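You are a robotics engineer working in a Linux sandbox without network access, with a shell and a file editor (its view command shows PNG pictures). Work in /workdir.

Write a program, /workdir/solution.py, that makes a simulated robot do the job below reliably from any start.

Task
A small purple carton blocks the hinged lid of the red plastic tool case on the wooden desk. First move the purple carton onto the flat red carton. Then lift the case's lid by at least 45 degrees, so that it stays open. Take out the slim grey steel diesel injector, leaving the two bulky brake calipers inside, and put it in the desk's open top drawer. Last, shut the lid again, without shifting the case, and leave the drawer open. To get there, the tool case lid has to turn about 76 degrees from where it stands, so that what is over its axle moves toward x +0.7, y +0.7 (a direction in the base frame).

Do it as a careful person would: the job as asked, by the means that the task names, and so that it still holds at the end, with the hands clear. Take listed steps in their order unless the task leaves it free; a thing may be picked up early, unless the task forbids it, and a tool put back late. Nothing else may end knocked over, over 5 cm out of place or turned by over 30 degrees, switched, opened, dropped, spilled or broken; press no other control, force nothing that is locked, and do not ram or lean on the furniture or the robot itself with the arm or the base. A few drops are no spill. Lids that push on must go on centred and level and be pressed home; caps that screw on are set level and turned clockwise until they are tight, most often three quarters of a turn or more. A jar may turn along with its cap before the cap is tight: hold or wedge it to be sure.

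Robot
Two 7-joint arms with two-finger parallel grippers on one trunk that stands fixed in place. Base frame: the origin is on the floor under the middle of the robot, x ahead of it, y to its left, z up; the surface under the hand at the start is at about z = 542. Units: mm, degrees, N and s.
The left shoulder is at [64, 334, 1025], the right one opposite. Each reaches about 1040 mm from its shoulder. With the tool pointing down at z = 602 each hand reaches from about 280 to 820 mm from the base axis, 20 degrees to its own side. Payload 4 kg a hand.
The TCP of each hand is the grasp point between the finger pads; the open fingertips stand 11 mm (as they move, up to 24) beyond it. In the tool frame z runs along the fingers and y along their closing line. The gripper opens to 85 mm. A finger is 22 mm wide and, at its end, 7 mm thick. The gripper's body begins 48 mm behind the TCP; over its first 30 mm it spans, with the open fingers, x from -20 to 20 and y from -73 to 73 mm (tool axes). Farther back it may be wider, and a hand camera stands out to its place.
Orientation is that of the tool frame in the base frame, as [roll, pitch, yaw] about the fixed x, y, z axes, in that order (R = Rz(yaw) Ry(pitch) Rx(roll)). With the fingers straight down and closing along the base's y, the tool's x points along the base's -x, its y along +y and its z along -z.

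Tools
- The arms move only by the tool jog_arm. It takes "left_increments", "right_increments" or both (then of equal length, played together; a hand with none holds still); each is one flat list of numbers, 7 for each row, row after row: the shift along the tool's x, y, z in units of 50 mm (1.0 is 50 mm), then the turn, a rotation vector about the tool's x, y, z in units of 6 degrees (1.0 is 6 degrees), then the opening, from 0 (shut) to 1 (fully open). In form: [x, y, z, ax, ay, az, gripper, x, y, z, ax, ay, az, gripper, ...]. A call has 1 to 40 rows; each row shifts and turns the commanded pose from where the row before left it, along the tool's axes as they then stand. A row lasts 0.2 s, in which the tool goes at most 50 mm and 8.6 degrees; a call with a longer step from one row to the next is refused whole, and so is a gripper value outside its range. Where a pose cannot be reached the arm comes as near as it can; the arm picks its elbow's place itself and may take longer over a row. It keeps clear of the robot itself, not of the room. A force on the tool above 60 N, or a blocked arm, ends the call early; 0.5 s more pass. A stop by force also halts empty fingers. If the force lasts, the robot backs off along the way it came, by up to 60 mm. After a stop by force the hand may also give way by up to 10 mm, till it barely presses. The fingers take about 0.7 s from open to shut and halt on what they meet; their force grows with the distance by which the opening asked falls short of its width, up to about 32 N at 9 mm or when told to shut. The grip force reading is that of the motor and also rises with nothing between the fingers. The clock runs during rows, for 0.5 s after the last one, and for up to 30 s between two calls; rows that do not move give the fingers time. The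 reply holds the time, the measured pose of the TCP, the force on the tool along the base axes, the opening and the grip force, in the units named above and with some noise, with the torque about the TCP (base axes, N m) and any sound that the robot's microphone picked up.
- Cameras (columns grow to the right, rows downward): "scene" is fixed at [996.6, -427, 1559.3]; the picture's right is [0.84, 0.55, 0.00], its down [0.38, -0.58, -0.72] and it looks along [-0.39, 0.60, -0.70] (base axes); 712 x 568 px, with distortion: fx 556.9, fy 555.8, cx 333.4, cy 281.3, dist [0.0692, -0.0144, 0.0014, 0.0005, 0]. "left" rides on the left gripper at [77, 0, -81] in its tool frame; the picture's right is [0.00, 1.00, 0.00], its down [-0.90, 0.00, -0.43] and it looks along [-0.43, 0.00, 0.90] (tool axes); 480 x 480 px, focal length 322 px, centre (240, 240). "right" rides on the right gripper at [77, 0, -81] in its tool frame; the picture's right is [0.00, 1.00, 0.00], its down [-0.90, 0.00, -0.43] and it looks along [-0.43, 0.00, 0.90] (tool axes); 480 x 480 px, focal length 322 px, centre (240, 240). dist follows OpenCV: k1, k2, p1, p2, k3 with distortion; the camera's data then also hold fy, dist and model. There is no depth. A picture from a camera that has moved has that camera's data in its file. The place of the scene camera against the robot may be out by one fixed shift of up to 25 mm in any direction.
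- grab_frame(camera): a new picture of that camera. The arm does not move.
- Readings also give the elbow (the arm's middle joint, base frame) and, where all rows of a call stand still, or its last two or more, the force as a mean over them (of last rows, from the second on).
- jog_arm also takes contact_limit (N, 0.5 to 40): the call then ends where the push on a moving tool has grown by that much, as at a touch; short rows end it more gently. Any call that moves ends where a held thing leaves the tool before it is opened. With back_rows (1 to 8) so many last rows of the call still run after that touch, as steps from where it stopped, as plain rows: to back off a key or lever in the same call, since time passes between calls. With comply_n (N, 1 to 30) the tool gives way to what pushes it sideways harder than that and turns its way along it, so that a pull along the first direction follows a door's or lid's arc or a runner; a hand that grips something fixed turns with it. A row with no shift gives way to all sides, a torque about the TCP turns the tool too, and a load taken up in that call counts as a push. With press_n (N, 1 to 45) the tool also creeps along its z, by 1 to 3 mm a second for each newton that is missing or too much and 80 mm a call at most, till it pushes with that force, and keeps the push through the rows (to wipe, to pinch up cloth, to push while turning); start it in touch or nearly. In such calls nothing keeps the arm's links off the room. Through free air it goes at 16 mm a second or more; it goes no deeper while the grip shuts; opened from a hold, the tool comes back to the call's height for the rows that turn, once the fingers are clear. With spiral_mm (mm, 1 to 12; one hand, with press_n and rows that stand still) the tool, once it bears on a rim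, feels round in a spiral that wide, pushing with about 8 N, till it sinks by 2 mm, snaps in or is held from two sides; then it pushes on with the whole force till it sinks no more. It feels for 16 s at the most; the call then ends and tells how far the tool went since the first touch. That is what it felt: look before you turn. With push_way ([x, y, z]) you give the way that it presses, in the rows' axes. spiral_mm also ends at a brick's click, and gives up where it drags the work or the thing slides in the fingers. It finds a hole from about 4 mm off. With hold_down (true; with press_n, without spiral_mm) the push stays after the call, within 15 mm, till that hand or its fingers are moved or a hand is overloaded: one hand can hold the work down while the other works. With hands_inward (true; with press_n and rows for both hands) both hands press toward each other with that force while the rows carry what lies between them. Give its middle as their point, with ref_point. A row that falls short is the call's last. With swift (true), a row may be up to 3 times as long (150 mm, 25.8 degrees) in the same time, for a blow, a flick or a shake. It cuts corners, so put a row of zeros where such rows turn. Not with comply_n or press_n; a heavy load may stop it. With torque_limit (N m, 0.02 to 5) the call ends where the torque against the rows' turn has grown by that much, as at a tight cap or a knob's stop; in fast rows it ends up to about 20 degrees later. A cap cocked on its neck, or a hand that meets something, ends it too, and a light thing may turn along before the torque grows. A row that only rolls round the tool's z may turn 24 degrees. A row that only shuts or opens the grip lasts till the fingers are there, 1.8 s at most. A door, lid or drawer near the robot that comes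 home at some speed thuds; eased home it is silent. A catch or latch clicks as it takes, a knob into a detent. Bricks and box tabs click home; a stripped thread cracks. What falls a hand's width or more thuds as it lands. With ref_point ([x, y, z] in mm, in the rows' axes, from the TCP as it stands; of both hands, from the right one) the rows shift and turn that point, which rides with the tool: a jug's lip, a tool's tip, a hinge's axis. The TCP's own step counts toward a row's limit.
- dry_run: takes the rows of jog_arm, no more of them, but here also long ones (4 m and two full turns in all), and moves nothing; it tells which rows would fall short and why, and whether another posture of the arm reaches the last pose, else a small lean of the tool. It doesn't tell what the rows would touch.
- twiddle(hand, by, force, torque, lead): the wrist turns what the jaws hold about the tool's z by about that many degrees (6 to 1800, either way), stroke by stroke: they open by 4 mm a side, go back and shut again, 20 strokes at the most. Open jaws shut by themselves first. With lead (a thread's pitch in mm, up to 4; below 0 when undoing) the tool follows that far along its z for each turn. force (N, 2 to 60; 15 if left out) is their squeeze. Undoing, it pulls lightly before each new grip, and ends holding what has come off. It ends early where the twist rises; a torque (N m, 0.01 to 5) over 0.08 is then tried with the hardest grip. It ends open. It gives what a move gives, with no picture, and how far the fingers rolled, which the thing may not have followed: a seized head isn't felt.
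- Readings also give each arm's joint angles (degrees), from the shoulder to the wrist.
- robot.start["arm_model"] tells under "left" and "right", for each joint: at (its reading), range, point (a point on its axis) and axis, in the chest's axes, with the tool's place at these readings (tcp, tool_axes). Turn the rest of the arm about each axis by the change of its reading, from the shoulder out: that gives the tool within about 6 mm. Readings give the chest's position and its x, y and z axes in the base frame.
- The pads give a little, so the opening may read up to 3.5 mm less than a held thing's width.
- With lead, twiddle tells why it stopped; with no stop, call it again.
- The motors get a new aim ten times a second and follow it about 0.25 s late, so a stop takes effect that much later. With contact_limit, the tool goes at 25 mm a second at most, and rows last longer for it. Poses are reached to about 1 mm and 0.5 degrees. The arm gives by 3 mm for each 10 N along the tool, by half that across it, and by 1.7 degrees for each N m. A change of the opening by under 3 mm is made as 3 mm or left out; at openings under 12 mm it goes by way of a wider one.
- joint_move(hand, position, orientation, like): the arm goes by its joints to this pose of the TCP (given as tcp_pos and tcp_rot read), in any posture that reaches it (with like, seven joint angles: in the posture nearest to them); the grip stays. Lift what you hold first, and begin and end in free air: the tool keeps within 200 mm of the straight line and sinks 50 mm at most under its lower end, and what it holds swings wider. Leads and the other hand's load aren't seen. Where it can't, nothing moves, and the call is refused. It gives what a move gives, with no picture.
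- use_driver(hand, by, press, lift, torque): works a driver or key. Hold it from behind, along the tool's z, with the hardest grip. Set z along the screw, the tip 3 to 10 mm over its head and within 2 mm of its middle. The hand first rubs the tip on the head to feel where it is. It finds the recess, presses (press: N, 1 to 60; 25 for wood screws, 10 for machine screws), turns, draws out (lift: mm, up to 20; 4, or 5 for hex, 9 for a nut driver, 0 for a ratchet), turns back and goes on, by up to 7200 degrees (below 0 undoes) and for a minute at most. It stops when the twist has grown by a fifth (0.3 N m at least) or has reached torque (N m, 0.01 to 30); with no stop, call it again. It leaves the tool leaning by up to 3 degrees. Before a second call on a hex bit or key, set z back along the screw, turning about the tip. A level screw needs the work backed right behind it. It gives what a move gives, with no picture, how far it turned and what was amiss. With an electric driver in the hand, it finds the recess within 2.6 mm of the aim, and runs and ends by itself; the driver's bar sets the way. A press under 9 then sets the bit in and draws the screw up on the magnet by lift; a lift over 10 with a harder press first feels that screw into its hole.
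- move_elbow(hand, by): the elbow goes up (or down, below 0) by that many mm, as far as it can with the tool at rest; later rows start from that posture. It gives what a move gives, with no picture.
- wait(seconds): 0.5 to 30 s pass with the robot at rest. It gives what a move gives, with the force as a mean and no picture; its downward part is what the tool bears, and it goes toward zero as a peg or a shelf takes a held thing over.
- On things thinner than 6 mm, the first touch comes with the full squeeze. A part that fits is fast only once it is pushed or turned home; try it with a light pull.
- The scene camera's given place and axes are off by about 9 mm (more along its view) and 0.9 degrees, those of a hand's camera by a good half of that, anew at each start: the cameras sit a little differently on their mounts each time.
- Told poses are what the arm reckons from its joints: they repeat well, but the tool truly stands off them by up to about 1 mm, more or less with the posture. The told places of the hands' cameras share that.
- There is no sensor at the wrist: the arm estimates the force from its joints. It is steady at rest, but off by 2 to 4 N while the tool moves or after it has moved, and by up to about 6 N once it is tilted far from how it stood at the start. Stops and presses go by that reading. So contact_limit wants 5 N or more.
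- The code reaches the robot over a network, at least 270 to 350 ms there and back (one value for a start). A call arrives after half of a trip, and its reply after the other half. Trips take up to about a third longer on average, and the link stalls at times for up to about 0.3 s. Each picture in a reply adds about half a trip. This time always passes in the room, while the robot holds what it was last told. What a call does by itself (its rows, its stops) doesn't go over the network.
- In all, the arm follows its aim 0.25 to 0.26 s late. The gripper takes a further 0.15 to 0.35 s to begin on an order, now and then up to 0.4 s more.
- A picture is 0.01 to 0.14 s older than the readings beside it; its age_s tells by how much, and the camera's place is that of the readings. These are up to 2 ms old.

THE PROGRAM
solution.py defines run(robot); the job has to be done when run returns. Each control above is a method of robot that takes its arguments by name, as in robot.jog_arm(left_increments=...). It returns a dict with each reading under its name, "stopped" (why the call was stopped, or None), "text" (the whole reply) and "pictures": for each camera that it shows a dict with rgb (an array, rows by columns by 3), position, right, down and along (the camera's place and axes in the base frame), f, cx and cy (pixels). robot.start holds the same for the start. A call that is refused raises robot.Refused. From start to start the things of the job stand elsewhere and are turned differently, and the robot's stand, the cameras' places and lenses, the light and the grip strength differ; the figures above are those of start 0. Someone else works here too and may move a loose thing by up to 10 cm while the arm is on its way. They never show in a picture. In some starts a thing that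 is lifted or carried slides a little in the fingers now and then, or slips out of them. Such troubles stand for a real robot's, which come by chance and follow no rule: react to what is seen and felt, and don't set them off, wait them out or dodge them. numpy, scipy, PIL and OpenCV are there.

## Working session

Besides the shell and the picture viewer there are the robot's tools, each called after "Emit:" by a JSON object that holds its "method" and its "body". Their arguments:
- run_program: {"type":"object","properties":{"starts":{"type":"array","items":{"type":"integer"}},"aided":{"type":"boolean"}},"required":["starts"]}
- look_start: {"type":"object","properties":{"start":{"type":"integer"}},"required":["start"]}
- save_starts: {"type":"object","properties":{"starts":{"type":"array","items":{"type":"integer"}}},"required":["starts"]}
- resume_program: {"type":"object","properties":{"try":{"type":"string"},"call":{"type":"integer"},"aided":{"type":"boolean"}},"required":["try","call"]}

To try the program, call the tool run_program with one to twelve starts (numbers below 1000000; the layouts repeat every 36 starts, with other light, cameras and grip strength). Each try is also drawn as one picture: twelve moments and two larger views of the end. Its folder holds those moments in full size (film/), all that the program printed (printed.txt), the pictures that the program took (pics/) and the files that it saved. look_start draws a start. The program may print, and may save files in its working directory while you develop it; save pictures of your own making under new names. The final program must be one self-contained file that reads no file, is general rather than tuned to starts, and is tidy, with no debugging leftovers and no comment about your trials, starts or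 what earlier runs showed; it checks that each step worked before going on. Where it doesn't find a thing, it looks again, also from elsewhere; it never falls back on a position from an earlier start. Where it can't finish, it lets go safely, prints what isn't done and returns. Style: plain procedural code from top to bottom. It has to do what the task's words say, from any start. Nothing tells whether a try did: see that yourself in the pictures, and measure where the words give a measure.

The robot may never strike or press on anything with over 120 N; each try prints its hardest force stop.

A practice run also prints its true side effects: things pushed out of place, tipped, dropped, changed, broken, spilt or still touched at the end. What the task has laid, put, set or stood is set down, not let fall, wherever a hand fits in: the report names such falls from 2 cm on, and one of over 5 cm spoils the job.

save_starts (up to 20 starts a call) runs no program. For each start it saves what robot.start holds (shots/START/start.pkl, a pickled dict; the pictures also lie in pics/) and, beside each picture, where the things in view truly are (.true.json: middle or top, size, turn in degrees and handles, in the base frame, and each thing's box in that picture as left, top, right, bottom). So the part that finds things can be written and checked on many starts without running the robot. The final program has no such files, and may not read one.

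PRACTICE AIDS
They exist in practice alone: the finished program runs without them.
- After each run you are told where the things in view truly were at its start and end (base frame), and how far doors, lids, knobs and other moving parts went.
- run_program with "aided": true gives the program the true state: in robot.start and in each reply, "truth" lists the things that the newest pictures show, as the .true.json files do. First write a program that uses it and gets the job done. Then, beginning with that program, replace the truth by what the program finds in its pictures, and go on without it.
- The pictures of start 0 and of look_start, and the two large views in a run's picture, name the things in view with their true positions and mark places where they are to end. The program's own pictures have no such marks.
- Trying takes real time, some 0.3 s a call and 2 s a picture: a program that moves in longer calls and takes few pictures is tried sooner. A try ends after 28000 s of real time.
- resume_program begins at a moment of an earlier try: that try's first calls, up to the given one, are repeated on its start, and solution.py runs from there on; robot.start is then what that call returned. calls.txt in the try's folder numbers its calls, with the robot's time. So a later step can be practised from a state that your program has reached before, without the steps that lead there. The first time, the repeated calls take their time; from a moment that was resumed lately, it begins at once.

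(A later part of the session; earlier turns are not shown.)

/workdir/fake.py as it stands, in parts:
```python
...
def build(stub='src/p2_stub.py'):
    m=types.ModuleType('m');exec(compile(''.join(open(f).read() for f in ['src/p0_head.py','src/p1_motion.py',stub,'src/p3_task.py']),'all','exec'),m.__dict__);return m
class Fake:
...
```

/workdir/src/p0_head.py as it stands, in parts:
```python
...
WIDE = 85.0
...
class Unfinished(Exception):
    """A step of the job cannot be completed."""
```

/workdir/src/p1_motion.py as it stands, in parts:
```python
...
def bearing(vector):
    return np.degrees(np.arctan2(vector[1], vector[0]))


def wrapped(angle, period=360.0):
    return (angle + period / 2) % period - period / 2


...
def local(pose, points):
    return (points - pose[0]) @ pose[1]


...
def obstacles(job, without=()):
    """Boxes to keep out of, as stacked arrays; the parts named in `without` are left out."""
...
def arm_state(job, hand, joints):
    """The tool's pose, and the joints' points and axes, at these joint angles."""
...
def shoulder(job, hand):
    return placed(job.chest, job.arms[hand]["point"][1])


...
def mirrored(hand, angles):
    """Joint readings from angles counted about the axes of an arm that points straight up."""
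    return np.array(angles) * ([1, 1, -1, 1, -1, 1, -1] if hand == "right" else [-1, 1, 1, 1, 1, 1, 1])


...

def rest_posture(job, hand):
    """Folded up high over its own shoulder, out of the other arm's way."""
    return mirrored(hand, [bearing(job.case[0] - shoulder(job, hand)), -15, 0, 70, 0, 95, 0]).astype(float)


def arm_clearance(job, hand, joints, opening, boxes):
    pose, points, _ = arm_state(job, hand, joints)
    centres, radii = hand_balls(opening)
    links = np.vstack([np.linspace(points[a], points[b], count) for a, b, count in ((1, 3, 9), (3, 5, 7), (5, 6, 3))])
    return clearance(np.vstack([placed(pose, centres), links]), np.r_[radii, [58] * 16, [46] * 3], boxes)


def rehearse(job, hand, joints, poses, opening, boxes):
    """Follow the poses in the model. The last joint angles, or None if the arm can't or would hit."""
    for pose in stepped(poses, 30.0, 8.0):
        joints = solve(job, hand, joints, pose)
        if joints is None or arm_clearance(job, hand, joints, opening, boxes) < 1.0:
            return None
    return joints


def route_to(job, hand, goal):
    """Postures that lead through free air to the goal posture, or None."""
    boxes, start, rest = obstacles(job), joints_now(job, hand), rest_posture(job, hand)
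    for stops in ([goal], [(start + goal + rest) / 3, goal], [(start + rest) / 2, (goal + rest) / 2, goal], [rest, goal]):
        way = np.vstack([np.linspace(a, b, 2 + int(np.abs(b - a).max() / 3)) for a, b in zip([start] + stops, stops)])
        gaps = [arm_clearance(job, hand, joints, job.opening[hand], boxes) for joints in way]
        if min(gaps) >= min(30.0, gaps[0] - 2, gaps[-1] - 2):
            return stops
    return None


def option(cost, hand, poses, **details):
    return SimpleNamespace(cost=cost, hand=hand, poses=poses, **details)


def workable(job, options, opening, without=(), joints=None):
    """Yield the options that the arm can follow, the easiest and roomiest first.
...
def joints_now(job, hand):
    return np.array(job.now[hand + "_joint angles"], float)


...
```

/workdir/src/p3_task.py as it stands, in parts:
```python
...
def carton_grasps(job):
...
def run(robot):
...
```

```bash
cd /workdir && cat src/p2_stub.py src/p3_task.py
```

```text
import pickle
def picture(job, hand):
    r=job.robot.grab_frame(camera=hand);p=dict(r['pictures'][hand]);p['hand']=hand;p['truth']=r['truth'];return p
def T(p,n):
    return next((x for x in p['truth'] if x['name']==n and (n!='wooden desk top drawer' or 'top' in x)),None)
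def tbox(t):
    return None if t is None else (np.array(t['centre']),turn(UP,t['yaw']),np.array(t['size'])/2)
def survey(job):
    s=job.robot.start;l=T(s,'tool case lid');A=turn(UP,bearing(l['axis'])-90)
    job.case=(np.array(l['pivot']),A);job.desk=(np.array(T(s,'wooden desk top drawer')['top'])*[1,1,0]+A@[18,235,0],A);job.drawer_out=222.
    job.purple=tbox(T(s,'box of stem seals'));job.red=tbox(T(s,'box of piston rings'))
def fit_mount(job,hand,pics):
    job.mounts[hand]=np.zeros(6);return True
def see_purple(job,p): return tbox(T(p,'box of stem seals'))
def see_red(job,p): return tbox(T(p,'box of piston rings'))
def see_lid(job,p): return T(p,'tool case lid')['now']
def see_injector(job,pics):
    t=T(pics[-1],'diesel injector');return None if t is None else (np.array(t['centre']),UP)
def see_calipers(job,pics):
    return [tbox(t) for t in pics[-1]['truth'] if 'caliper' in t['name'] and np.linalg.norm(t['centre']-job.case[0])<290]
def see_drawer_room(job,p):
    return [(placed(job.desk,(x,y,DRAWER_FLOOR)),min(x+125,y+235,DRAWER_LEFT-y)) for x in range(-100,21,20) for y in range(-210,-70,20)]

# ---------------------------------------------------------------- looking for things

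def calibrate(job, hand):
    """Learn how the hand's camera sits, and the case's exact place, from three rolled views of it."""
    if hand in job.mounts:
        return
    middle = placed(job.case, (-CASE_DEPTH / 2, 0, 20 + job.lid))
    for distance in (300.0, 380.0):
        options = []
        for off, tilt, farther in product(range(-75, 31, 15), (30, 40, 50, 60), (0.0, 50.0)):
            axes = tool_axes(bearing(job.case[1][:, 0]) + off, tilt)
            position = middle - (distance + farther + job.lid) * axes[:, 2]
            poses = [(position, axes @ turn(UP, roll)) for roll in (-80.0, 0.0, 80.0)]
            options.append(option(abs(off) / 5 + abs(tilt - 40) + farther / 3, hand, poses))
        plan = best(job, options, WIDE)
        if plan is None:
            continue
        begin(job, plan, WIDE)
        views = [picture(job, hand)]
        for pose in plan.poses[1:]:
            move(job, hand, [pose])
            views.append(picture(job, hand))
        if fit_mount(job, hand, views):
            return
    raise Unfinished("the tool case cannot be measured")


def search_points(job):
    """Points to look at that cover the desk's working area and the drawer."""
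    return [placed(job.desk, (x, y, DESK_TOP)) for x, y in ((180, -150), (200, -450), (-100, -235), (380, -200))]


def locate(job, see, name, last_seen):
    """Find a carton: where it was last seen, or else anywhere on the desk."""
    targets = [(last_seen[0], 300.0)] if last_seen else []
    for target, distance in targets + [(point, 480.0) for point in search_points(job)]:
        found = see(job, look_at(job, target, distance, hands=tuple(job.mounts)))
        if found:
            return found
    raise Unfinished(f"the {name} cannot be found")


def measure_lid(job):
    middle = placed(job.case, (-110, 0, 110))
    for aside in (-30.0, 20.0):
        angle = see_lid(job, look_at(job, middle, 480.0, hands=tuple(job.mounts), slant=50.0, aside=aside))
        if angle is not None:
            job.lid = angle
            return
    raise Unfinished("the lid cannot be made out")


# ---------------------------------------------------------------- the purple carton

def holds(job, hand, thinnest, thickest):
    """Whether the fingers squeeze something of this width."""
    width = job.now[hand + "_opening"]
    return max(thinnest, job.opening[hand] + 1.5) < width < thickest and job.now[hand + "_finger_force"] > 3.0


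def set_down_pose(grasp, foot, spot, swing):
    """The tool's pose that brings a held thing's foot onto the spot, swung about the vertical."""
    return spot + turn(UP, swing) @ (grasp[0] - foot), turn(UP, swing) @ grasp[1]


def carton_grasps(job):
    centre, axes, half = job.purple
    sides = (0, 180) if half[0] > half[1] else (0, 90, 180, 270)
    options = []
    for hand, side, tilt, short in product(HANDS, sides, range(0, 71, 10), (0.0, 12.0)):
        tool = tool_axes(bearing(axes[:, 0]) + side, tilt)
        grasp = centre + (half[2] - 17) * UP - short * turn(UP, side) @ axes[:, 0], tool
        poses = [shifted(grasp, 35, 80), shifted(grasp, 15, 40), grasp, shifted(grasp, 25, 10)]
        options.append(option(change_cost(job, hand) + abs(tilt - 25) / 2 + short, hand, poses))
    return options


def carton_deliveries(job, hand, start, grasp, foot, spots):
    """Ways from the start pose to set the carton on one of the spots, its length toward the farther arm."""
    options = []
    for spot, swing in product(spots, range(-165, 180, 15)):
        down = set_down_pose(grasp, foot, spot, swing)
        above = shifted(down, max(LID_TOP + 25 - spot[2], 25))
        ahead = unit(np.cross(UP, down[1][:, 1]))
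        lookout = above[0] - (110 * ahead if spot[2] < LID_TOP else 0), above[1]
        raised = shifted(start, max(above[0][2] - start[0][2], 0))
        far = max((spot - shoulder(job, arm) for arm in HANDS), key=np.linalg.norm)
        cost = abs(swing) / 10 + (abs(wrapped(bearing(ahead) - bearing(far), 180)) if len(spots) > 1 else 0)
        poses = [start, raised, lookout, above, down, shifted(down, 45, 70)]
        options.append(option(cost + np.linalg.norm(far) / 5, hand, poses, spot=spot))
    return options


def top_of(box):
    return box[0] + box[2][2] * UP


def foot_of(box):
    return box[0] - box[2][2] * UP


def plan_carton(job):
    """A grasp that leads onto the red carton, or else to a place on the lid that the other arm reaches."""
    handover = [placed(job.case, (x, y, LID_THICKNESS)) for x in (-195, -150) for y in (-70, 0, 80)]
    for spots in ([top_of(job.red)], handover):
        for plan in workable(job, carton_grasps(job), WIDE, ("purple",)):
            ways = carton_deliveries(job, plan.hand, plan.poses[3], plan.poses[2], foot_of(job.purple), spots)
            if best(job, ways, 70.0, ("purple",), plan.last):
                plan.spots = spots
                return plan
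    raise Unfinished("the purple carton is out of reach")


def same_place(box, other, tolerance):
    period = 180.0 if box[2][0] > box[2][1] else 90.0
    return (other is not None and np.linalg.norm(box[0] - other[0]) < tolerance
            and abs(wrapped(bearing(box[1][:, 0]) - bearing(other[1][:, 0]), period)) < 10.0)


def pick_carton(job, plan):
    """Close in on the carton, checking that it stays put, and lift it. True if it is held."""
    hand, (gate, hover, grasp, lifted) = plan.hand, plan.poses
    begin(job, plan, WIDE)
    move(job, hand, [hover], step=20.0)
    if (same_place(job.purple, see_purple(job, picture(job, hand)), 8.0)
            and not move(job, hand, [grasp], step=5.0, contact_limit=8.0)
            and same_place(job.purple, see_purple(job, picture(job, hand)), 10.0)):
        set_grip(job, hand, PURPLE_SIZE[1] - 4.5)
        if holds(job, hand, 45.0, 58.0):
            move(job, hand, [lifted], step=15.0)
        if holds(job, hand, 45.0, 58.0):
            return True
    set_grip(job, hand, WIDE)
    move(job, hand, [gate], step=20.0)
    return False


def place_carton(job, pick):
    """Carry the held carton to its spot, following the red carton if that is moved, and set it down."""
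    hand, spots, foot = pick.hand, pick.spots, foot_of(job.purple)
    for _ in range(5):
        ways = carton_deliveries(job, hand, pose_now(job, hand), pick.poses[2], foot, spots)
        plan = best(job, ways, 70.0, ("purple",), joints_now(job, hand))
        if plan is None:
            raise Unfinished("the red carton is out of reach")
        _, raised, lookout, above, down, away = plan.poses
        move(job, hand, [raised, lookout], step=25.0)
        if not holds(job, hand, 45.0, 58.0):
            break
        if len(spots) == 1:
            job.red = see_red(job, picture(job, hand)) or job.red
            spots = [top_of(job.red)]
            if np.linalg.norm(spots[0] - plan.spot) > 8.0:
                continue
        move(job, hand, [above], step=20.0)
        picture(job, hand)
        move(job, hand, [shifted(down, 15)], step=15.0)
        touched = feel(job, hand, shifted(down, -10))
        picture(job, hand)
        if touched:
            set_grip(job, hand, 70.0)
            move(job, hand, [away], step=20.0)
            job.purple = plan.spot + job.purple[2][2] * UP, turn(UP, bearing(down[1][:, 1]) + 90), job.purple[2]
            return
    set_grip(job, hand, WIDE)
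    move(job, hand, [shifted(pose_now(job, hand), 40, 50)])


def move_carton(job):
    for _ in range(10):
        job.purple = locate(job, see_purple, "purple carton", job.purple)
        job.red = locate(job, see_red, "flat red carton", job.red)
        if np.linalg.norm(foot_of(job.purple) - top_of(job.red)) < 20.0:
            return
        plan = plan_carton(job)
        calibrate(job, plan.hand)
        if pick_carton(job, plan):
            place_carton(job, plan)
    raise Unfinished("the purple carton does not stay on the red carton")


# ---------------------------------------------------------------- the lid

def hook_pose(job, hook, angle, gap, below=0.0):
    """The open hand, rolled on its side, with its lower fingertip at the lip of the lid at this angle.

    The tip stands `gap` off the lid's front and `below` under the lip.
    """
    part = np.clip(angle / LID_OPEN, 0, 1)
    tilt, lean = (np.interp(part, (0, 1), ends) for ends in (hook.tilts, hook.leans))
    roll = 90.0 if hook.leans[1] < 0 else -90.0
    axes = tool_axes(bearing(job.case[1][:, 0]), tilt) @ turn(UP, roll) @ turn(Y, abs(lean))
    lid = lid_pose(job.case, angle)
    corners = np.array([(x, np.sign(roll) * -WIDE / 2, fingertip_reach(WIDE)) for x in (-11, 11)])
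    corners[:, 1] = -np.sign(axes[2, 1]) * WIDE / 2
    tip = max(corners @ axes.T, key=lambda corner: corner @ lid[1][:, 0])
    return placed(lid, (-CASE_DEPTH - gap, hook.along, LIP_UNDERSIDE - below)) - tip, axes


def hooks(job):
    """Ways to hold a fingertip under the lip, each with its cost and hand."""
    for hand, low, high, lean, part, along in product(
            HANDS, (45, 55, 62), (52, 62, 70), (-50, -35, -20, -5, 10, 25), (1.0, 0.3), (0.0, 25.0)):
        cost = change_cost(job, hand) + (62 - low) / 2 + abs(high - 62) / 2 + abs(lean + 10) / 4 + along / 4 - part
        clear = LIP_LENGTH / np.tan(np.radians(low)) + 3.0
        yield cost, hand, SimpleNamespace(tilts=(low, high), leans=(part * lean, lean), along=along, clear=clear)


def open_lid(job):
    for gap, angle in ((5.0, LID_OPEN), (3.0, LID_OPEN + 3), (1.5, LID_OPEN)):
        options = []
        for cost, hand, hook in hooks(job):
            outside = hook_pose(job, hook, 0, 22.0, hook.clear)
            leave = hook_pose(job, hook, angle, 22.0, 25.0)
            poses = [shifted(outside, 50, 20), outside, hook_pose(job, hook, 0, gap, hook.clear)]
            poses += [hook_pose(job, hook, a, gap) for a in np.linspace(0, angle, 6)] + [shifted(leave, 0, 50)]
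            options.append(option(cost, hand, poses, hook=hook))
        plan = best(job, options, WIDE, ("lid",))
        if plan is None:
            raise Unfinished("the lid is out of reach")
        hand, hook = plan.hand, plan.hook
        calibrate(job, hand)
        begin(job, plan, WIDE)
        move(job, hand, [hook_pose(job, hook, 0, 22.0, hook.clear)], step=15.0)
        picture(job, hand)
        feel(job, hand, hook_pose(job, hook, 0, gap, hook.clear))
        move(job, hand, [hook_pose(job, hook, 4.0, gap)], step=2.0)
        for start, end in zip(np.linspace(4, angle, 5), np.linspace(4, angle, 5)[1:]):
            arc = [hook_pose(job, hook, a, np.interp(a, (40, 70), (gap, gap + 3))) for a in np.linspace(start, end, 7)[1:]]
            move(job, hand, arc)
        job.lid = angle
        move(job, hand, [hook_pose(job, hook, angle, 22.0, 25.0), plan.poses[-1]], step=15.0)
        measure_lid(job)
        if job.lid > 60.0:
            return
    raise Unfinished("the lid does not stay open")


def lower_lid(job, press):
    """Draw the lid forward by a fingertip pressed on its edge, then let its lip ride down on that finger."""
    top, options = job.lid, []
    for cost, hand, hook in hooks(job):
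        near = hook_pose(job, hook, top, 22.0, 14.0)
        outside = hook_pose(job, hook, 0, 22.0, hook.clear)
        poses = [shifted(near, 10, 60), near] + [hook_pose(job, hook, a, 5.0) for a in np.linspace(top + 1, 0, 6)]
        options.append(option(cost, hand, poses + [outside, shifted(outside, 50, 20)], hook=hook))
    plan = best(job, options, WIDE, ("lid",))
    if plan is None:
        raise Unfinished("the open lid is out of reach")
    hand, hook = plan.hand, plan.hook
    begin(job, plan, WIDE)
    move(job, hand, [plan.poses[1]], step=20.0)
    move(job, hand, [hook_pose(job, hook, top, 10.0, 4.0), hook_pose(job, hook, top + 1, 7.0),
                     hook_pose(job, hook, top + 1, -press)], step=3.0)
    stages = np.linspace(top + 1, 6.0, 5)
    for start, end in zip(stages, stages[1:]):
        move(job, hand, [hook_pose(job, hook, a, np.interp(a, (42, 56), (5.0, -press))) for a in np.linspace(start, end, 9)[1:]])
    move(job, hand, [hook_pose(job, hook, 0, 5.0, hook.clear)], step=3.0)
    move(job, hand, plan.poses[-2:], step=15.0)
    measure_lid(job)


def press_lid(job):
    """Press the lid home over its catch. True if its top then lies at the height of a shut lid."""
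    spot, options = placed(job.case, (35 - CASE_DEPTH, 0, LID_THICKNESS)), []
    for hand, off, tilt in product(HANDS, range(-75, 31, 15), range(10, 61, 10)):
        axes = tool_axes(bearing(job.case[1][:, 0]) + off, tilt)
        shut = spot - axes @ (-11, 0, fingertip_reach(0)), axes
        options.append(option(change_cost(job, hand) + tilt / 3 + abs(off) / 20, hand, [shifted(shut, 60, 20), shut]))
    plan = best(job, options, 0.0, ("lid",))
    if plan is None:
        raise Unfinished("the lid's top is out of reach")
    hand, (gate, shut) = plan.hand, plan.poses
    begin(job, plan, 0.0)
    move(job, hand, [shifted(shut, 25)], step=15.0)
    for force in (10.0, 22.0, 40.0):
        touched = feel(job, hand, shifted(shut, -6 - force / 2), force)
        home = touched and abs(pose_now(job, hand)[0][2] - shut[0][2]) < 3.0
        if home:
            break
    move(job, hand, [gate], step=15.0)
    return home


def shut_lid(job):
    measure_lid(job)
    for press in (4.0, 6.0, 8.0, 10.0):
        if job.lid > 6.0:
            lower_lid(job, press)
        if job.lid <= 6.0 and press_lid(job):
            job.lid = 0.0
            return
    raise Unfinished("the lid does not shut")


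# ---------------------------------------------------------------- the injector

def injector_grasps(job, centre):
    options = []
    for hand, heading, tilt, higher in product(HANDS, range(0, 360, 15), range(0, 61, 10), (8.0, 18.0)):
        grasp = centre + higher * UP, tool_axes(heading, tilt)
        lift = max(HINGE_HEIGHT + 20 + INJECTOR_LENGTH / 2 - centre[2], 30)
        poses = [shifted(grasp, 45, 70), shifted(grasp, 15, 40), grasp, shifted(grasp, lift)]
        off = wrapped(heading - bearing(centre - shoulder(job, hand)))
        options.append(option(change_cost(job, hand) + abs(tilt - 20) / 2 + abs(off) / 10 + higher / 2, hand, poses))
    return options


def drawer_deliveries(job, hand, start, grasp, foot, room):
    options = []
    for (spot, free), swing in product(room, range(-165, 180, 15)):
        down = set_down_pose(grasp, foot, spot, swing)
        height = start[0][2] - down[0][2]
        above = shifted(down, height - 40 * -down[1][2, 2], 40)
        poses = [start, above, shifted(down, 70, 30), shifted(down, 15), down, shifted(down, 15, 40), above]
        options.append(option(abs(swing) / 10 + max(55 - free, 0), hand, poses, spot=spot))
    return options


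def move_injector(job):
    middle = placed(job.case, (-CASE_DEPTH / 2 - 10, 0, -20))
    room = see_drawer_room(job, look_at(job, placed(job.desk, (-90, -235, DRAWER_FLOOR)), 450.0, tuple(job.mounts), 10.0))
    for _ in range(4):
        views = [look_at(job, middle, 330.0, tuple(job.mounts), slant, aside) for slant, aside in ((25.0, -30.0), (45.0, 20.0))]
        job.calipers = see_calipers(job, views)
        centre, _ = see_injector(job, views)
        foot = centre - INJECTOR_LENGTH / 2 * UP
        for plan in workable(job, injector_grasps(job, centre), 55.0):
            way = best(job, drawer_deliveries(job, plan.hand, plan.poses[3], plan.poses[2], foot, room), 50.0, (), plan.last)
            if way:
                break
        else:
            raise Unfinished("the injector is out of reach")
        hand, (gate, hover, grasp, lifted) = plan.hand, plan.poses
        calibrate(job, hand)
        begin(job, plan, 55.0)
        picture(job, hand)
        move(job, hand, [hover], step=20.0)
        picture(job, hand)
        if move(job, hand, [grasp], step=5.0, contact_limit=8.0) or np.linalg.norm(see_injector(job, [picture(job, hand)])[0] - centre) > 6:
            move(job, hand, [gate])
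            continue
        set_grip(job, hand, 0.0)
        move(job, hand, [lifted], step=15.0)
        picture(job, hand)
        move(job, hand, way.poses[1:4], step=25.0)
        picture(job, hand)
        feel(job, hand, shifted(way.poses[4], -10))
        set_grip(job, hand, 50.0)
        move(job, hand, way.poses[5:], step=20.0)
        for aside in (-30, 20):
            look_at(job, way.spot, 400.0, tuple(job.mounts), 10.0, aside)
        return


# ---------------------------------------------------------------- the job

def run(robot):
    start = robot.start
    job = SimpleNamespace(
        robot=robot, now=start, chest=(np.array(start["chest position"]), np.array(start["chest axes"]).T),
        arms={hand: {key: np.array(value) for key, value in start["arm_model"][hand].items()} for hand in HANDS},
        opening=dict.fromkeys(HANDS, WIDE), resting=set(), mounts={},
        desk=None, drawer_out=None, case=None, lid=0.0, purple=None, red=None, calipers=[])
    try:
        survey(job)
        calibrate(job, "right")
        move_carton(job)
        open_lid(job)
        try:
            move_injector(job)
        except Unfinished as reason:
            print("NOT DONE", reason)
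        shut_lid(job)
        measure_lid(job)
        for hand in HANDS:
            rest(job, hand)
    except (Unfinished, robot.Refused) as reason:
        print("NOT DONE", reason)
```

```bash
cd /workdir && cat fake.py dev.py show.py mont.py
```

```text
"""Kinematic stand-in robot to test planning offline."""
import sys,time,copy,numpy as np,importlib,types
from dev import load,truth
from scipy.spatial.transform import Rotation as Rot
def build(stub='src/p2_stub.py'):
    m=types.ModuleType('m');exec(compile(''.join(open(f).read() for f in ['src/p0_head.py','src/p1_motion.py',stub,'src/p3_task.py']),'all','exec'),m.__dict__);return m
class Fake:
    class Refused(Exception):pass
    def __init__(s,m,n,rng=None,inj=None):
        s.m=m;s.start=load(n);s.th=copy.deepcopy(truth(n));s.r=dict(s.start);s.log=[];s.held=None
        s.job=types.SimpleNamespace(chest=(np.array(s.start["chest position"]),np.eye(3)),arms={h:{k:np.array(v) for k,v in s.start['arm_model'][h].items()} for h in m.HANDS})
        l=s.th['tool case lid'];s.case=(np.array(l['pivot']),m.turn(m.UP,m.bearing(l['axis'])-90))
        s.th['diesel injector']={'name':'diesel injector','centre':m.placed(s.case,inj if inj is not None else (-195,30,-14))}
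        s.start['truth']=list(s.th.values())
    def setq(s,h,q):
        p,R=s.m.arm_state(s.job,h,q)[0];s.r=dict(s.r);s.r.update({h+'_joint angles':q,h+'_tcp_pos':p,h+'_tcp_rot':Rot.from_matrix(R).as_euler('xyz',degrees=True),'stopped':None})
        if s.held and s.held[0]==h:
            t=s.th[s.held[1]];t['centre']=p+R@s.held[2];t['yaw']=s.m.bearing(R[:,1])+90
    def joint_move(s,hand,position,orientation,like): s.setq(hand,np.array(like));return s.r
    def grab_frame(s,camera): return {'pictures':{camera:{}},'truth':list(s.th.values())}
    def jog_arm(s,contact_limit=None,**kw):
        (k,v),=kw.items();h=k.split('_')[0];q=np.array(s.r[h+'_joint angles']);p,R=s.m.arm_state(s.job,h,q)[0];m=s.m
        lo,hi=m.JOINT_LOW,m.JOINT_HIGH;m.JOINT_LOW,m.JOINT_HIGH=s.job.arms[h]['range'].T
        try:
          for r in np.reshape(v,(-1,7)):
            p=p+R@r[:3]*50;R=R@m.turn(r[3:6],6.);q=m.solve(s.job,h,q,(p,R))
            if q is None: raise s.Refused('FAKE: fell short in '+sys._getframe(3).f_code.co_name)
        finally: m.JOINT_LOW,m.JOINT_HIGH=lo,hi
        s.setq(h,q);w=r[6]*85;s.r[h+'_opening']=w;s.r[h+'_finger_force']=0;s.held=None
        for n,wd in (('box of stem seals',50),('diesel injector',22)):
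            if w<wd and np.linalg.norm(s.th[n]['centre']-p)<30:
                s.held=(h,n,R.T@(s.th[n]['centre']-p));s.r[h+'_opening']=wd;s.r[h+'_finger_force']=10
        names=[sys._getframe(i).f_code.co_name for i in (2,3,4)]
        if 'open_lid' in names:s.th['tool case lid']['now']=76.
        if 'lower_lid' in names:s.th['tool case lid']['now']=2.
        if 'feel' in names and 'open_lid' not in names:
            s.setq(h,m.solve(s.job,h,q,(p+[0,0,10],R)));s.r['stopped']='touch'
        return s.r
if __name__=='__main__':
    m=build();b=m.begin
    def begin(job,plan,o):
        n=sys._getframe(1).f_code.co_name
        if n not in('look_at','calibrate'):
            R=plan.poses[0][1];print(n[:6],plan.hand[0],(plan.hook.tilts,plan.hook.leans[1],int(plan.hook.along)) if hasattr(plan,'hook') else (round(m.wrapped(m.bearing(R[:,1])+90-m.bearing(job.case[1][:,0]))),round(np.degrees(np.arccos(-R[2,2])))),end='|')
        b(job,plan,o)
    m.begin=begin
    for n in map(int,sys.argv[1:]):
        t=time.time();print(n,end=' ');m.run(Fake(m,n));print(' %.0fs'%(time.time()-t))
import pickle,json,cv2,numpy as np
from show import truth
from mont import mont
def load(s): return pickle.load(open(f'/workdir/shots/{s}/start.pkl','rb'))
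def proj(pic,P):
    d=np.asarray(P,float)-pic['position']
    z=d@np.asarray(pic['along']);x=d@np.asarray(pic['right'])/z;y=d@np.asarray(pic['down'])/z
    if 'dist' in pic:
        k1,k2,p1,p2,k3=pic['dist'];r=x*x+y*y;g=1+k1*r+k2*r*r+k3*r**3
        x,y=x*g+2*p1*x*y+p2*(r+2*x*x),y*g+p1*(r+2*y*y)+2*p2*x*y
    return np.stack([pic['cx']+pic['f']*x,pic['cy']+pic.get('fy',pic['f'])*y],-1)
def frame(s):
    th=truth(s);l=th['tool case lid'];ax=np.array(l['axis']);ax/=np.linalg.norm(ax);u=np.array([ax[1],-ax[0],0])
    o=np.array(th['wooden desk top drawer']['top'])*[1,1,0]
    return o,u,ax
def ortho(pic,o,u,v,z,ur,vr,sc=1.0,grid=100):
    U=np.arange(ur[1],ur[0],-sc);V=np.arange(vr[1],vr[0],-sc)
    P=o+U[:,None,None]*u+V[None,:,None]*v+[0,0,z]
    px=proj(pic,P).astype(np.float32)
    im=cv2.remap(pic['rgb'][...,::-1].copy(),px[...,0],px[...,1],cv2.INTER_LINEAR)
    if grid:
      for a in range(int(np.ceil(ur[0]/grid))*grid,ur[1],grid):
        y=int((ur[1]-a)/sc);im[y:y+1,::4]=(255,255,0);cv2.putText(im,str(a),(0,y-2),0,.4,(0,255,255))
      for a in range(int(np.ceil(vr[0]/grid))*grid,vr[1],grid):
        x=int((vr[1]-a)/sc);im[::4,x:x+1]=(255,255,0);cv2.putText(im,str(a),(x+2,10),0,.4,(0,255,255))
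    return im
import itertools
def drawbox(im,pic,o,A,lo,hi,col=(0,255,0),sc=1):
    C=np.array(list(itertools.product(*zip(lo,hi))),float)
    for i in range(8):
        for j in range(i):
            if bin(i^j).count('1')==1:
                P=o+np.linspace(C[i],C[j],40)@A.T
                d=P-pic['position'];ok=d@pic['along']>0.55*np.linalg.norm(d,axis=1)
                if ok.sum()>1: cv2.polylines(im,[np.round(((proj(pic,P[ok]))*sc-.5)*16).astype(np.int32)],False,col,1,cv2.LINE_AA,4)
import pickle,json,glob,sys
import numpy as np
def truth(s):
    th={}
    for c in ['scene','left','right']:
        for t in json.load(open(f'shots/{s}/pics/000_{c}.true.json'))['things']:
            th[t['name']]=t
    return th
if __name__=='__main__':
  for s in map(int,sys.argv[1:]):
    d=pickle.load(open(f'shots/{s}/start.pkl','rb'))
    th=truth(s)
    p=th['box of stem seals'];r=th['box of piston rings'];l=th['tool case lid'];dr=th['wooden desk top drawer']
    ax=np.array(l['axis'][:2]);ax/=np.linalg.norm(ax);u=np.array([ax[1],-ax[0]])
    o=np.array(dr['top'][:2])
    f=lambda q:np.round([(np.array(q[:2])-o)@u,(np.array(q[:2])-o)@ax]).astype(int).tolist()
    print(s,'yaw',round(np.degrees(np.arctan2(u[1],u[0]))),'drawer',dr['top'],'lid',l['centre'],'| rel drawer: lid',f(l['centre']),'P',f(p['centre']),'R',f(r['centre']),'base',f([0,0]),[k for k in th if k not in('box of stem seals','box of piston rings','tool case lid','wooden desk top drawer','brake caliper','can of copper grease')], p['size']==[80,50,50],r['size']==[100,100,35])
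import sys,cv2,numpy as np
def mont(files,out,cols,w):
    ims=[]
    for f in files:
        im=cv2.imread(f) if isinstance(f,str) else f
        im=cv2.resize(im,(w,int(w*im.shape[0]/im.shape[1])),interpolation=cv2.INTER_AREA if w<im.shape[1] else cv2.INTER_CUBIC)
        if isinstance(f,str): cv2.putText(im,f[-34:],(3,12),0,0.42,(0,255,255),1)
        ims.append(im)
    h=max(i.shape[0] for i in ims)
    ims=[np.pad(i,((0,h-i.shape[0]),(0,0),(0,0))) for i in ims]
    while len(ims)%cols: ims.append(np.zeros_like(ims[0]))
    cv2.imwrite(out,np.vstack([np.hstack(ims[i:i+cols]) for i in range(0,len(ims),cols)]))
if __name__=='__main__':
    mont(sys.argv[4:],sys.argv[1],int(sys.argv[2]),int(sys.argv[3]))
```

```bash
cd /workdir && export OMP_NUM_THREADS=1 && cat > dbg1.py <<'E'
import sys,numpy as np
from fake import *
m=build()
n=int(sys.argv[1])
orig=m.travel
def travel(job,hand,goal):
    if m.route_to(job,hand,goal) is None:
        start=m.joints_now(job,hand);print(hand,np.round(start),np.round(goal))
        names=['desk','wall','shelves','bottles','drawer','case','lid','purple','red']
        for q in np.linspace(start,goal,8):
            print({nm:round(m.arm_clearance(job,hand,q,85.,m.obstacles(job,[k for k in names if k!=nm]))) for nm in names}, np.round(m.local(job.desk,m.arm_state(job,hand,q)[0][0])))
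    orig(job,hand,goal)
m.travel=travel
m.run(Fake(m,n))
E
python3 dbg1.py 0; python3 dbg1.py 10
```

```text
left [ 43.  -5.  16.  84.   1. 101. 153.] [ 11. -15.   0.  70.   0.  95.   0.]
{'desk': 380, 'wall': 492, 'shelves': 52, 'bottles': 712, 'drawer': 394, 'case': 517, 'lid': 489, 'purple': 534, 'red': 484} [ -56.   38. 1193.]
{'desk': 380, 'wall': 485, 'shelves': 45, 'bottles': 702, 'drawer': 394, 'case': 516, 'lid': 486, 'purple': 523, 'red': 499} [ -43.   35. 1212.]
{'desk': 381, 'wall': 481, 'shelves': 41, 'bottles': 702, 'drawer': 395, 'case': 525, 'lid': 494, 'purple': 521, 'red': 505} [ -30.   33. 1231.]
{'desk': 381, 'wall': 472, 'shelves': 38, 'bottles': 713, 'drawer': 395, 'case': 542, 'lid': 510, 'purple': 529, 'red': 516} [ -17.   33. 1252.]
{'desk': 381, 'wall': 447, 'shelves': 19, 'bottles': 732, 'drawer': 395, 'case': 564, 'lid': 531, 'purple': 543, 'red': 516} [  -6.   35. 1274.]
{'desk': 381, 'wall': 430, 'shelves': -10, 'bottles': 753, 'drawer': 395, 'case': 590, 'lid': 558, 'purple': 564, 'red': 516} [   4.   38. 1296.]
{'desk': 382, 'wall': 422, 'shelves': -18, 'bottles': 765, 'drawer': 396, 'case': 610, 'lid': 578, 'purple': 589, 'red': 517} [  13.   42. 1320.]
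{'desk': 382, 'wall': 425, 'shelves': -15, 'bottles': 768, 'drawer': 396, 'case': 626, 'lid': 596, 'purple': 610, 'red': 517} [  20.   48. 1344.]
NOT DONE the left arm has no free way
right [  51.   -2.    0.  134. -108.  -75.   51.] [-17. -15.  -0.  70.  -0.  95.  -0.]
{'desk': 362, 'wall': 462, 'shelves': 196, 'bottles': 425, 'drawer': 275, 'case': 324, 'lid': 280, 'purple': 279, 'red': 328} [  -8. -233. 1116.]
{'desk': 402, 'wall': 369, 'shelves': 104, 'bottles': 521, 'drawer': 276, 'case': 365, 'lid': 320, 'purple': 321, 'red': 371} [  96. -137. 1176.]
{'desk': 403, 'wall': 328, 'shelves': 52, 'bottles': 544, 'drawer': 276, 'case': 439, 'lid': 426, 'purple': 390, 'red': 396} [ 153.  -62. 1273.]
{'desk': 403, 'wall': 312, 'shelves': 24, 'bottles': 544, 'drawer': 276, 'case': 439, 'lid': 442, 'purple': 391, 'red': 396} [ 160.  -22. 1353.]
{'desk': 404, 'wall': 326, 'shelves': 27, 'bottles': 544, 'drawer': 276, 'case': 440, 'lid': 442, 'purple': 392, 'red': 397} [ 140.  -25. 1383.]
{'desk': 405, 'wall': 363, 'shelves': 83, 'bottles': 545, 'drawer': 277, 'case': 441, 'lid': 443, 'purple': 392, 'red': 398} [ 105.  -84. 1371.]
{'desk': 406, 'wall': 431, 'shelves': 184, 'bottles': 540, 'drawer': 277, 'case': 441, 'lid': 444, 'purple': 393, 'red': 399} [  42. -192. 1348.]
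{'desk': 406, 'wall': 517, 'shelves': 309, 'bottles': 467, 'drawer': 277, 'case': 442, 'lid': 445, 'purple': 394, 'red': 399} [ -74. -307. 1344.]
NOT DONE the right arm has no free way
```

View /workdir/start0/pics/000_scene.png

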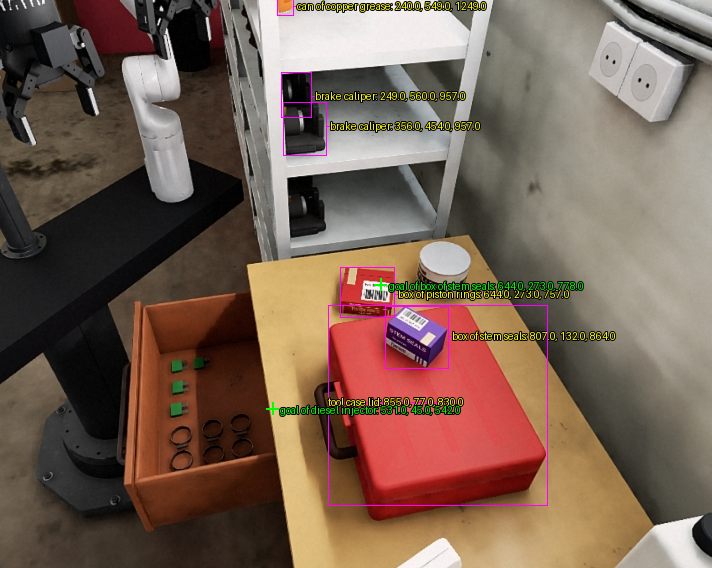

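```bash
cd /workdir && export OMP_NUM_THREADS=1 && python3 - <<'E'
s=open('src/p1_motion.py').read()
old=s[s.index('def rest_posture'):s.index('def arm_clearance')]
s=s.replace(old,'')
new='''def rest_posture(job, hand):
    """Folded up high over its own shoulder, out of the other arm's way and clear of the shelves."""
    ahead, boxes = bearing(job.case[0] - shoulder(job, hand)), obstacles(job)
    postures = [mirrored(hand, [ahead - aside, -22.0, 0, 75, 0, 100, 0]) for aside in (0, 10, 20, 30)]
    return max(postures, key=lambda joints: min(arm_clearance(job, hand, joints, WIDE, boxes), 60.0))


def rehearse('''
s=s.replace('def rehearse(',new)
old=s[s.index('def route_to'):s.index('def option')]
new='''def route_to(job, hand, goal):
    """Postures that lead through free air to the goal posture, or None."""
    boxes, start, rest = obstacles(job), joints_now(job, hand), rest_posture(job, hand)
    wrist_last, wrist_first = np.r_[rest[:4], start[4:]], np.r_[rest[:4], goal[4:]]
    for detour in ([], [(start + goal + rest) / 3], [(start + rest) / 2, (goal + rest) / 2], [rest],
                   [wrist_last, rest], [rest, wrist_first], [wrist_last, wrist_first]):
        stops = detour + [goal]
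        way = np.vstack([np.linspace(a, b, 2 + int(np.abs(b - a).max() / 3)) for a, b in zip([start] + stops, stops)])
        gaps = [arm_clearance(job, hand, joints, job.opening[hand], boxes) for joints in way]
        if min(gaps) >= min(25.0, gaps[0] - 2, gaps[-1] - 2):
            return stops
    return None


'''
s=s.replace(old,new)
open('src/p1_motion.py','w').write(s)
E
(python3 fake.py $(seq 0 2 35) > /tmp/a.txt &  python3 fake.py $(seq 1 2 35) > /tmp/b.txt; wait); cat /tmp/a.txt /tmp/b.txt
```

```text
0 pick_c r (-52, 60)|open_l r ((62, 70), -20, 0)|move_i r (-15, 30)|lower_ r ((62, 70), -20, 0)|press_ r (0, 30)| 2s
2 pick_c r (-30, 30)|open_l r ((62, 62), -20, 0)|move_i r (-15, 20)|lower_ r ((62, 62), -5, 0)|press_ r (0, 10)| 2s
4 pick_c r (-89, 30)|open_l r ((62, 62), -20, 0)|move_i r (-15, 20)|lower_ r ((62, 62), -5, 0)|press_ r (0, 10)| 2s
6 pick_c r (-61, 20)|open_l r ((62, 62), -20, 0)|move_i r (-30, 20)|lower_ r ((62, 62), -5, 0)|press_ r (0, 10)| 2s
8 pick_c r (-33, 40)|open_l r ((62, 62), -20, 0)|move_i r (-15, 20)|lower_ r ((62, 62), -20, 0)|press_ r (0, 20)| 2s
10 pick_c r (-86, 20)|open_l r ((62, 62), -5, 0)|move_i r (-15, 20)|lower_ r ((62, 62), -5, 0)|press_ r (0, 10)| 2s
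12 pick_c r (-49, 40)|open_l r ((62, 62), -20, 0)|move_i r (-15, 20)|lower_ r ((62, 62), -20, 0)|press_ r (0, 20)| 2s
14 pick_c r (-67, 50)|open_l r ((62, 70), -20, 0)|move_i r (-15, 30)|lower_ r ((62, 70), -20, 0)|press_ r (0, 30)| 2s
16 pick_c r (-14, 30)|open_l r ((62, 70), -20, 0)|move_i r (-30, 30)|lower_ r ((62, 70), -20, 0)|press_ r (0, 30)| 2s
18 pick_c r (13, 40)|open_l r ((62, 70), -20, 0)|move_i r (-15, 30)|lower_ r ((62, 70), -20, 0)|press_ r (0, 30)| 2s
20 NOT DONE the purple carton is out of reach
 0s
22 pick_c r (2, 70)|open_l l ((62, 62), -50, 0)|NOT DONE the left arm has no free way
lower_ l ((62, 62), -50, 0)|press_ l (-60, 40)| 2s
24 NOT DONE the purple carton is out of reach
 0s
26 pick_c r (9, 40)|open_l r ((62, 70), -20, 0)|move_i r (-15, 30)|lower_ r ((62, 70), -20, 0)|press_ r (0, 30)| 2s
28 NOT DONE the purple carton is out of reach
 2s
30 pick_c r (-37, 70)|open_l r ((62, 70), -20, 0)|move_i r (-15, 30)|lower_ r ((62, 70), -20, 0)|press_ r (0, 30)| 2s
32 pick_c r (-54, 60)|open_l r ((62, 70), -20, 0)|move_i r (-30, 30)|lower_ r ((62, 70), -20, 0)|press_ r (0, 30)| 2s
34 NOT DONE the purple carton is out of reach
 0s
1 NOT DONE the purple carton is out of reach
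 0s
3 pick_c r (-30, 50)|open_l r ((62, 70), -20, 0)|move_i r (-30, 30)|lower_ r ((62, 70), -20, 0)|press_ r (0, 30)| 2s
5 NOT DONE the purple carton is out of reach
 0s
7 NOT DONE the purple carton is out of reach
 1s
9 NOT DONE the left arm has no free way
 0s
11 NOT DONE the purple carton is out of reach
 0s
13 NOT DONE the purple carton is out of reach
 1s
15 pick_c r (20, 70)|open_l l ((62, 70), -35, 25)|NOT DONE the left arm has no free way
lower_ l ((62, 62), -35, 0)|press_ l (-60, 30)| 2s
17 pick_c r (2, 50)|open_l r ((62, 62), -20, 0)|move_i r (-15, 20)|lower_ r ((62, 62), -5, 0)|press_ r (0, 20)| 2s
19 pick_c r (-56, 70)|open_l r ((62, 70), -20, 0)|move_i r (-15, 30)|lower_ r ((62, 70), -20, 0)|press_ r (-15, 30)| 2s
21 NOT DONE the purple carton is out of reach
 0s
23 NOT DONE the purple carton is out of reach
 0s
25 pick_c l (-64, 40)|open_l l ((62, 62), -20, 0)|NOT DONE the left arm has no free way
lower_ l ((62, 62), -20, 0)|press_ l (-30, 30)| 2s
27 pick_c r (-66, 60)|open_l r ((62, 70), -20, 0)|move_i r (-30, 30)|lower_ r ((62, 70), -20, 0)|press_ r (0, 30)| 2s
29 pick_c r (-10, 50)|open_l l ((62, 70), -35, 0)|NOT DONE the left arm has no free way
lower_ l ((62, 62), -35, 0)|press_ l (-60, 30)| 2s
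31 pick_c r (-53, 20)|open_l r ((62, 62), -20, 0)|move_i r (-15, 20)|lower_ r ((62, 62), -5, 0)|press_ r (0, 10)| 2s
33 pick_c r (40, 50)|open_l r ((62, 70), -20, 0)|move_i r (-15, 30)|lower_ r ((62, 70), -20, 0)|press_ r (-15, 30)| 2s
35 NOT DONE the purple carton is out of reach
 0s
```

```bash
cd /workdir && export OMP_NUM_THREADS=1 && python3 dbg1.py 9; python3 dbg1.py 25; cat > dbg2.py <<'E'
import sys,numpy as np
from fake import *
m=build()
def plan_carton(job):
    c,A,h=job.purple
    for hand in m.HANDS:
        d=c-m.shoulder(job,hand);r=job.red[0]-m.shoulder(job,hand)
        ops=[o for o in m.carton_grasps(job) if o.hand==hand]
        W=list(m.workable(job,ops,85.,('purple',)))
        print('  ',hand,'dist',round(np.hypot(*d[:2])),'off',round(m.wrapped(m.bearing(A[:,0])-m.bearing(d),180)),'red dist',round(np.hypot(*r[:2])),'n',len(W),'tilts',sorted({round(np.degrees(np.arccos(-p.poses[0][1][2,2]))) for p in W}))
    print('   purple in case',np.round(m.local(job.case,c)),'yaw',round(m.wrapped(m.bearing(A[:,0])-m.bearing(job.case[1][:,0]),180)),'red in case',np.round(m.local(job.case,job.red[0])),'desk yaw',round(m.bearing(job.case[1][:,0])))
    raise m.Unfinished('')
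m.plan_carton=plan_carton
for n in map(int,sys.argv[1:]):
    print(n);m.run(Fake(m,n))
E
python3 dbg2.py 1 5 7 11 13 20 21 23 24 28 34 35 | grep -v "NOT DONE"
```

```text
left [132. -25.  83.  80.  25. 102. 136.] [ 12. -22.   0.  75.   0. 100.   0.]
{'desk': 398, 'wall': 467, 'shelves': 27, 'bottles': 657, 'drawer': 384, 'case': 440, 'lid': 409, 'purple': 410, 'red': 399} [ -30.   -9. 1168.]
{'desk': 397, 'wall': 444, 'shelves': 4, 'bottles': 681, 'drawer': 385, 'case': 475, 'lid': 444, 'purple': 434, 'red': 431} [ -16.   18. 1199.]
{'desk': 397, 'wall': 440, 'shelves': 0, 'bottles': 717, 'drawer': 385, 'case': 519, 'lid': 487, 'purple': 470, 'red': 465} [ -11.   47. 1231.]
{'desk': 397, 'wall': 453, 'shelves': 13, 'bottles': 755, 'drawer': 386, 'case': 563, 'lid': 531, 'purple': 512, 'red': 465} [ -13.   73. 1261.]
{'desk': 398, 'wall': 459, 'shelves': 19, 'bottles': 794, 'drawer': 387, 'case': 603, 'lid': 571, 'purple': 551, 'red': 466} [ -24.   94. 1287.]
{'desk': 399, 'wall': 470, 'shelves': 30, 'bottles': 827, 'drawer': 388, 'case': 613, 'lid': 601, 'purple': 584, 'red': 467} [ -39.  107. 1308.]
{'desk': 400, 'wall': 491, 'shelves': 51, 'bottles': 837, 'drawer': 389, 'case': 614, 'lid': 602, 'purple': 608, 'red': 468} [ -57.  110. 1322.]
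{'desk': 401, 'wall': 516, 'shelves': 76, 'bottles': 823, 'drawer': 390, 'case': 616, 'lid': 604, 'purple': 613, 'red': 470} [ -73.  104. 1328.]
NOT DONE the left arm has no free way
left [ 37.  38.  -0.  76.  37.  43. -64.] [ 14. -22.   0.  75.   0. 100.   0.]
{'desk': 224, 'wall': 435, 'shelves': 154, 'bottles': 284, 'drawer': 269, 'case': 165, 'lid': 141, 'purple': 237, 'red': 259} [  19. -361.  979.]
{'desk': 301, 'wall': 406, 'shelves': 139, 'bottles': 337, 'drawer': 353, 'case': 241, 'lid': 103, 'purple': 258, 'red': 295} [  48. -307. 1056.]
{'desk': 369, 'wall': 393, 'shelves': 123, 'bottles': 410, 'drawer': 389, 'case': 309, 'lid': 142, 'purple': 298, 'red': 343} [  62. -244. 1125.]
{'desk': 400, 'wall': 393, 'shelves': 107, 'bottles': 492, 'drawer': 389, 'case': 376, 'lid': 212, 'purple': 348, 'red': 398} [  60. -177. 1184.]
{'desk': 401, 'wall': 407, 'shelves': 76, 'bottles': 575, 'drawer': 390, 'case': 445, 'lid': 286, 'purple': 395, 'red': 411} [  43. -107. 1234.]
{'desk': 401, 'wall': 434, 'shelves': 18, 'bottles': 658, 'drawer': 390, 'case': 512, 'lid': 370, 'purple': 405, 'red': 411} [  13.  -37. 1275.]
{'desk': 401, 'wall': 475, 'shelves': 37, 'bottles': 740, 'drawer': 390, 'case': 578, 'lid': 457, 'purple': 405, 'red': 412} [ -29.   32. 1307.]
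{'desk': 401, 'wall': 522, 'shelves': 82, 'bottles': 821, 'drawer': 390, 'case': 606, 'lid': 539, 'purple': 406, 'red': 412} [ -81.   99. 1328.]
NOT DONE the left arm has no free way
1
   right dist 855 off 60 red dist 773 n 0 tilts []
   left dist 894 off -75 red dist 508 n 0 tilts []
   purple in case [-206. -100.   65.] yaw 34 red in case [-206.  331.  -42.] desk yaw 45
5
   right dist 901 off -87 red dist 786 n 0 tilts []
   left dist 809 off -41 red dist 574 n 0 tilts []
   purple in case [-151.   37.   65.] yaw 78 red in case [-236.  260.  -42.] desk yaw 45
7
   right dist 883 off -77 red dist 890 n 0 tilts []
   left dist 844 off -32 red dist 706 n 0 tilts []
   purple in case [-190.   50.   65.] yaw 84 red in case [-142.  240.  -42.] desk yaw 45
11
   right dist 840 off 59 red dist 814 n 0 tilts []
   left dist 750 off -72 red dist 549 n 0 tilts []
   purple in case [-214.   83.   65.] yaw 46 red in case [-221.  318.  -42.] desk yaw 45
13
   right dist 756 off 84 red dist 672 n 0 tilts []
   left dist 811 off -46 red dist 511 n 0 tilts []
   purple in case [-197.   11.   65.] yaw 60 red in case [-215.  321.  -42.] desk yaw 45
20
   right dist 834 off 82 red dist 544 n 0 tilts []
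   left dist 1308 off -72 red dist 930 n 0 tilts []
   purple in case [-60. -57.  65.] yaw 51 red in case [-238.  279.  -42.] desk yaw 0
21
   right dist 889 off 60 red dist 746 n 0 tilts []
   left dist 822 off -74 red dist 451 n 0 tilts []
   purple in case [-177.    7.   65.] yaw 43 red in case [-288.  374.  -42.] desk yaw 45
23
   right dist 1035 off -57 red dist 826 n 0 tilts []
   left dist 923 off -17 red dist 545 n 0 tilts []
   purple in case [-65. -23.  65.] yaw -73 red in case [-234.  323.  -42.] desk yaw 45
24
   right dist 926 off 73 red dist 672 n 0 tilts []
   left dist 804 off -63 red dist 473 n 0 tilts []
   purple in case [-110.   68.   65.] yaw 60 red in case [-344.  316.  -42.] desk yaw 45
28
   right dist 1110 off -26 red dist 880 n 0 tilts []
   left dist 893 off 11 red dist 587 n 0 tilts []
   purple in case [-60. 118.  65.] yaw -34 red in case [-282.  329.  -42.] desk yaw 45
34
   right dist 820 off 75 red dist 705 n 0 tilts []
   left dist 796 off -56 red dist 468 n 0 tilts []
   purple in case [-148.  -38.   65.] yaw 57 red in case [-226.  288.  -42.] desk yaw 45
35
   right dist 942 off -87 red dist 810 n 0 tilts []
   left dist 865 off -44 red dist 648 n 0 tilts []
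   purple in case [-77.  73.  65.] yaw 76 red in case [-171.  270.  -42.] desk yaw 45
```

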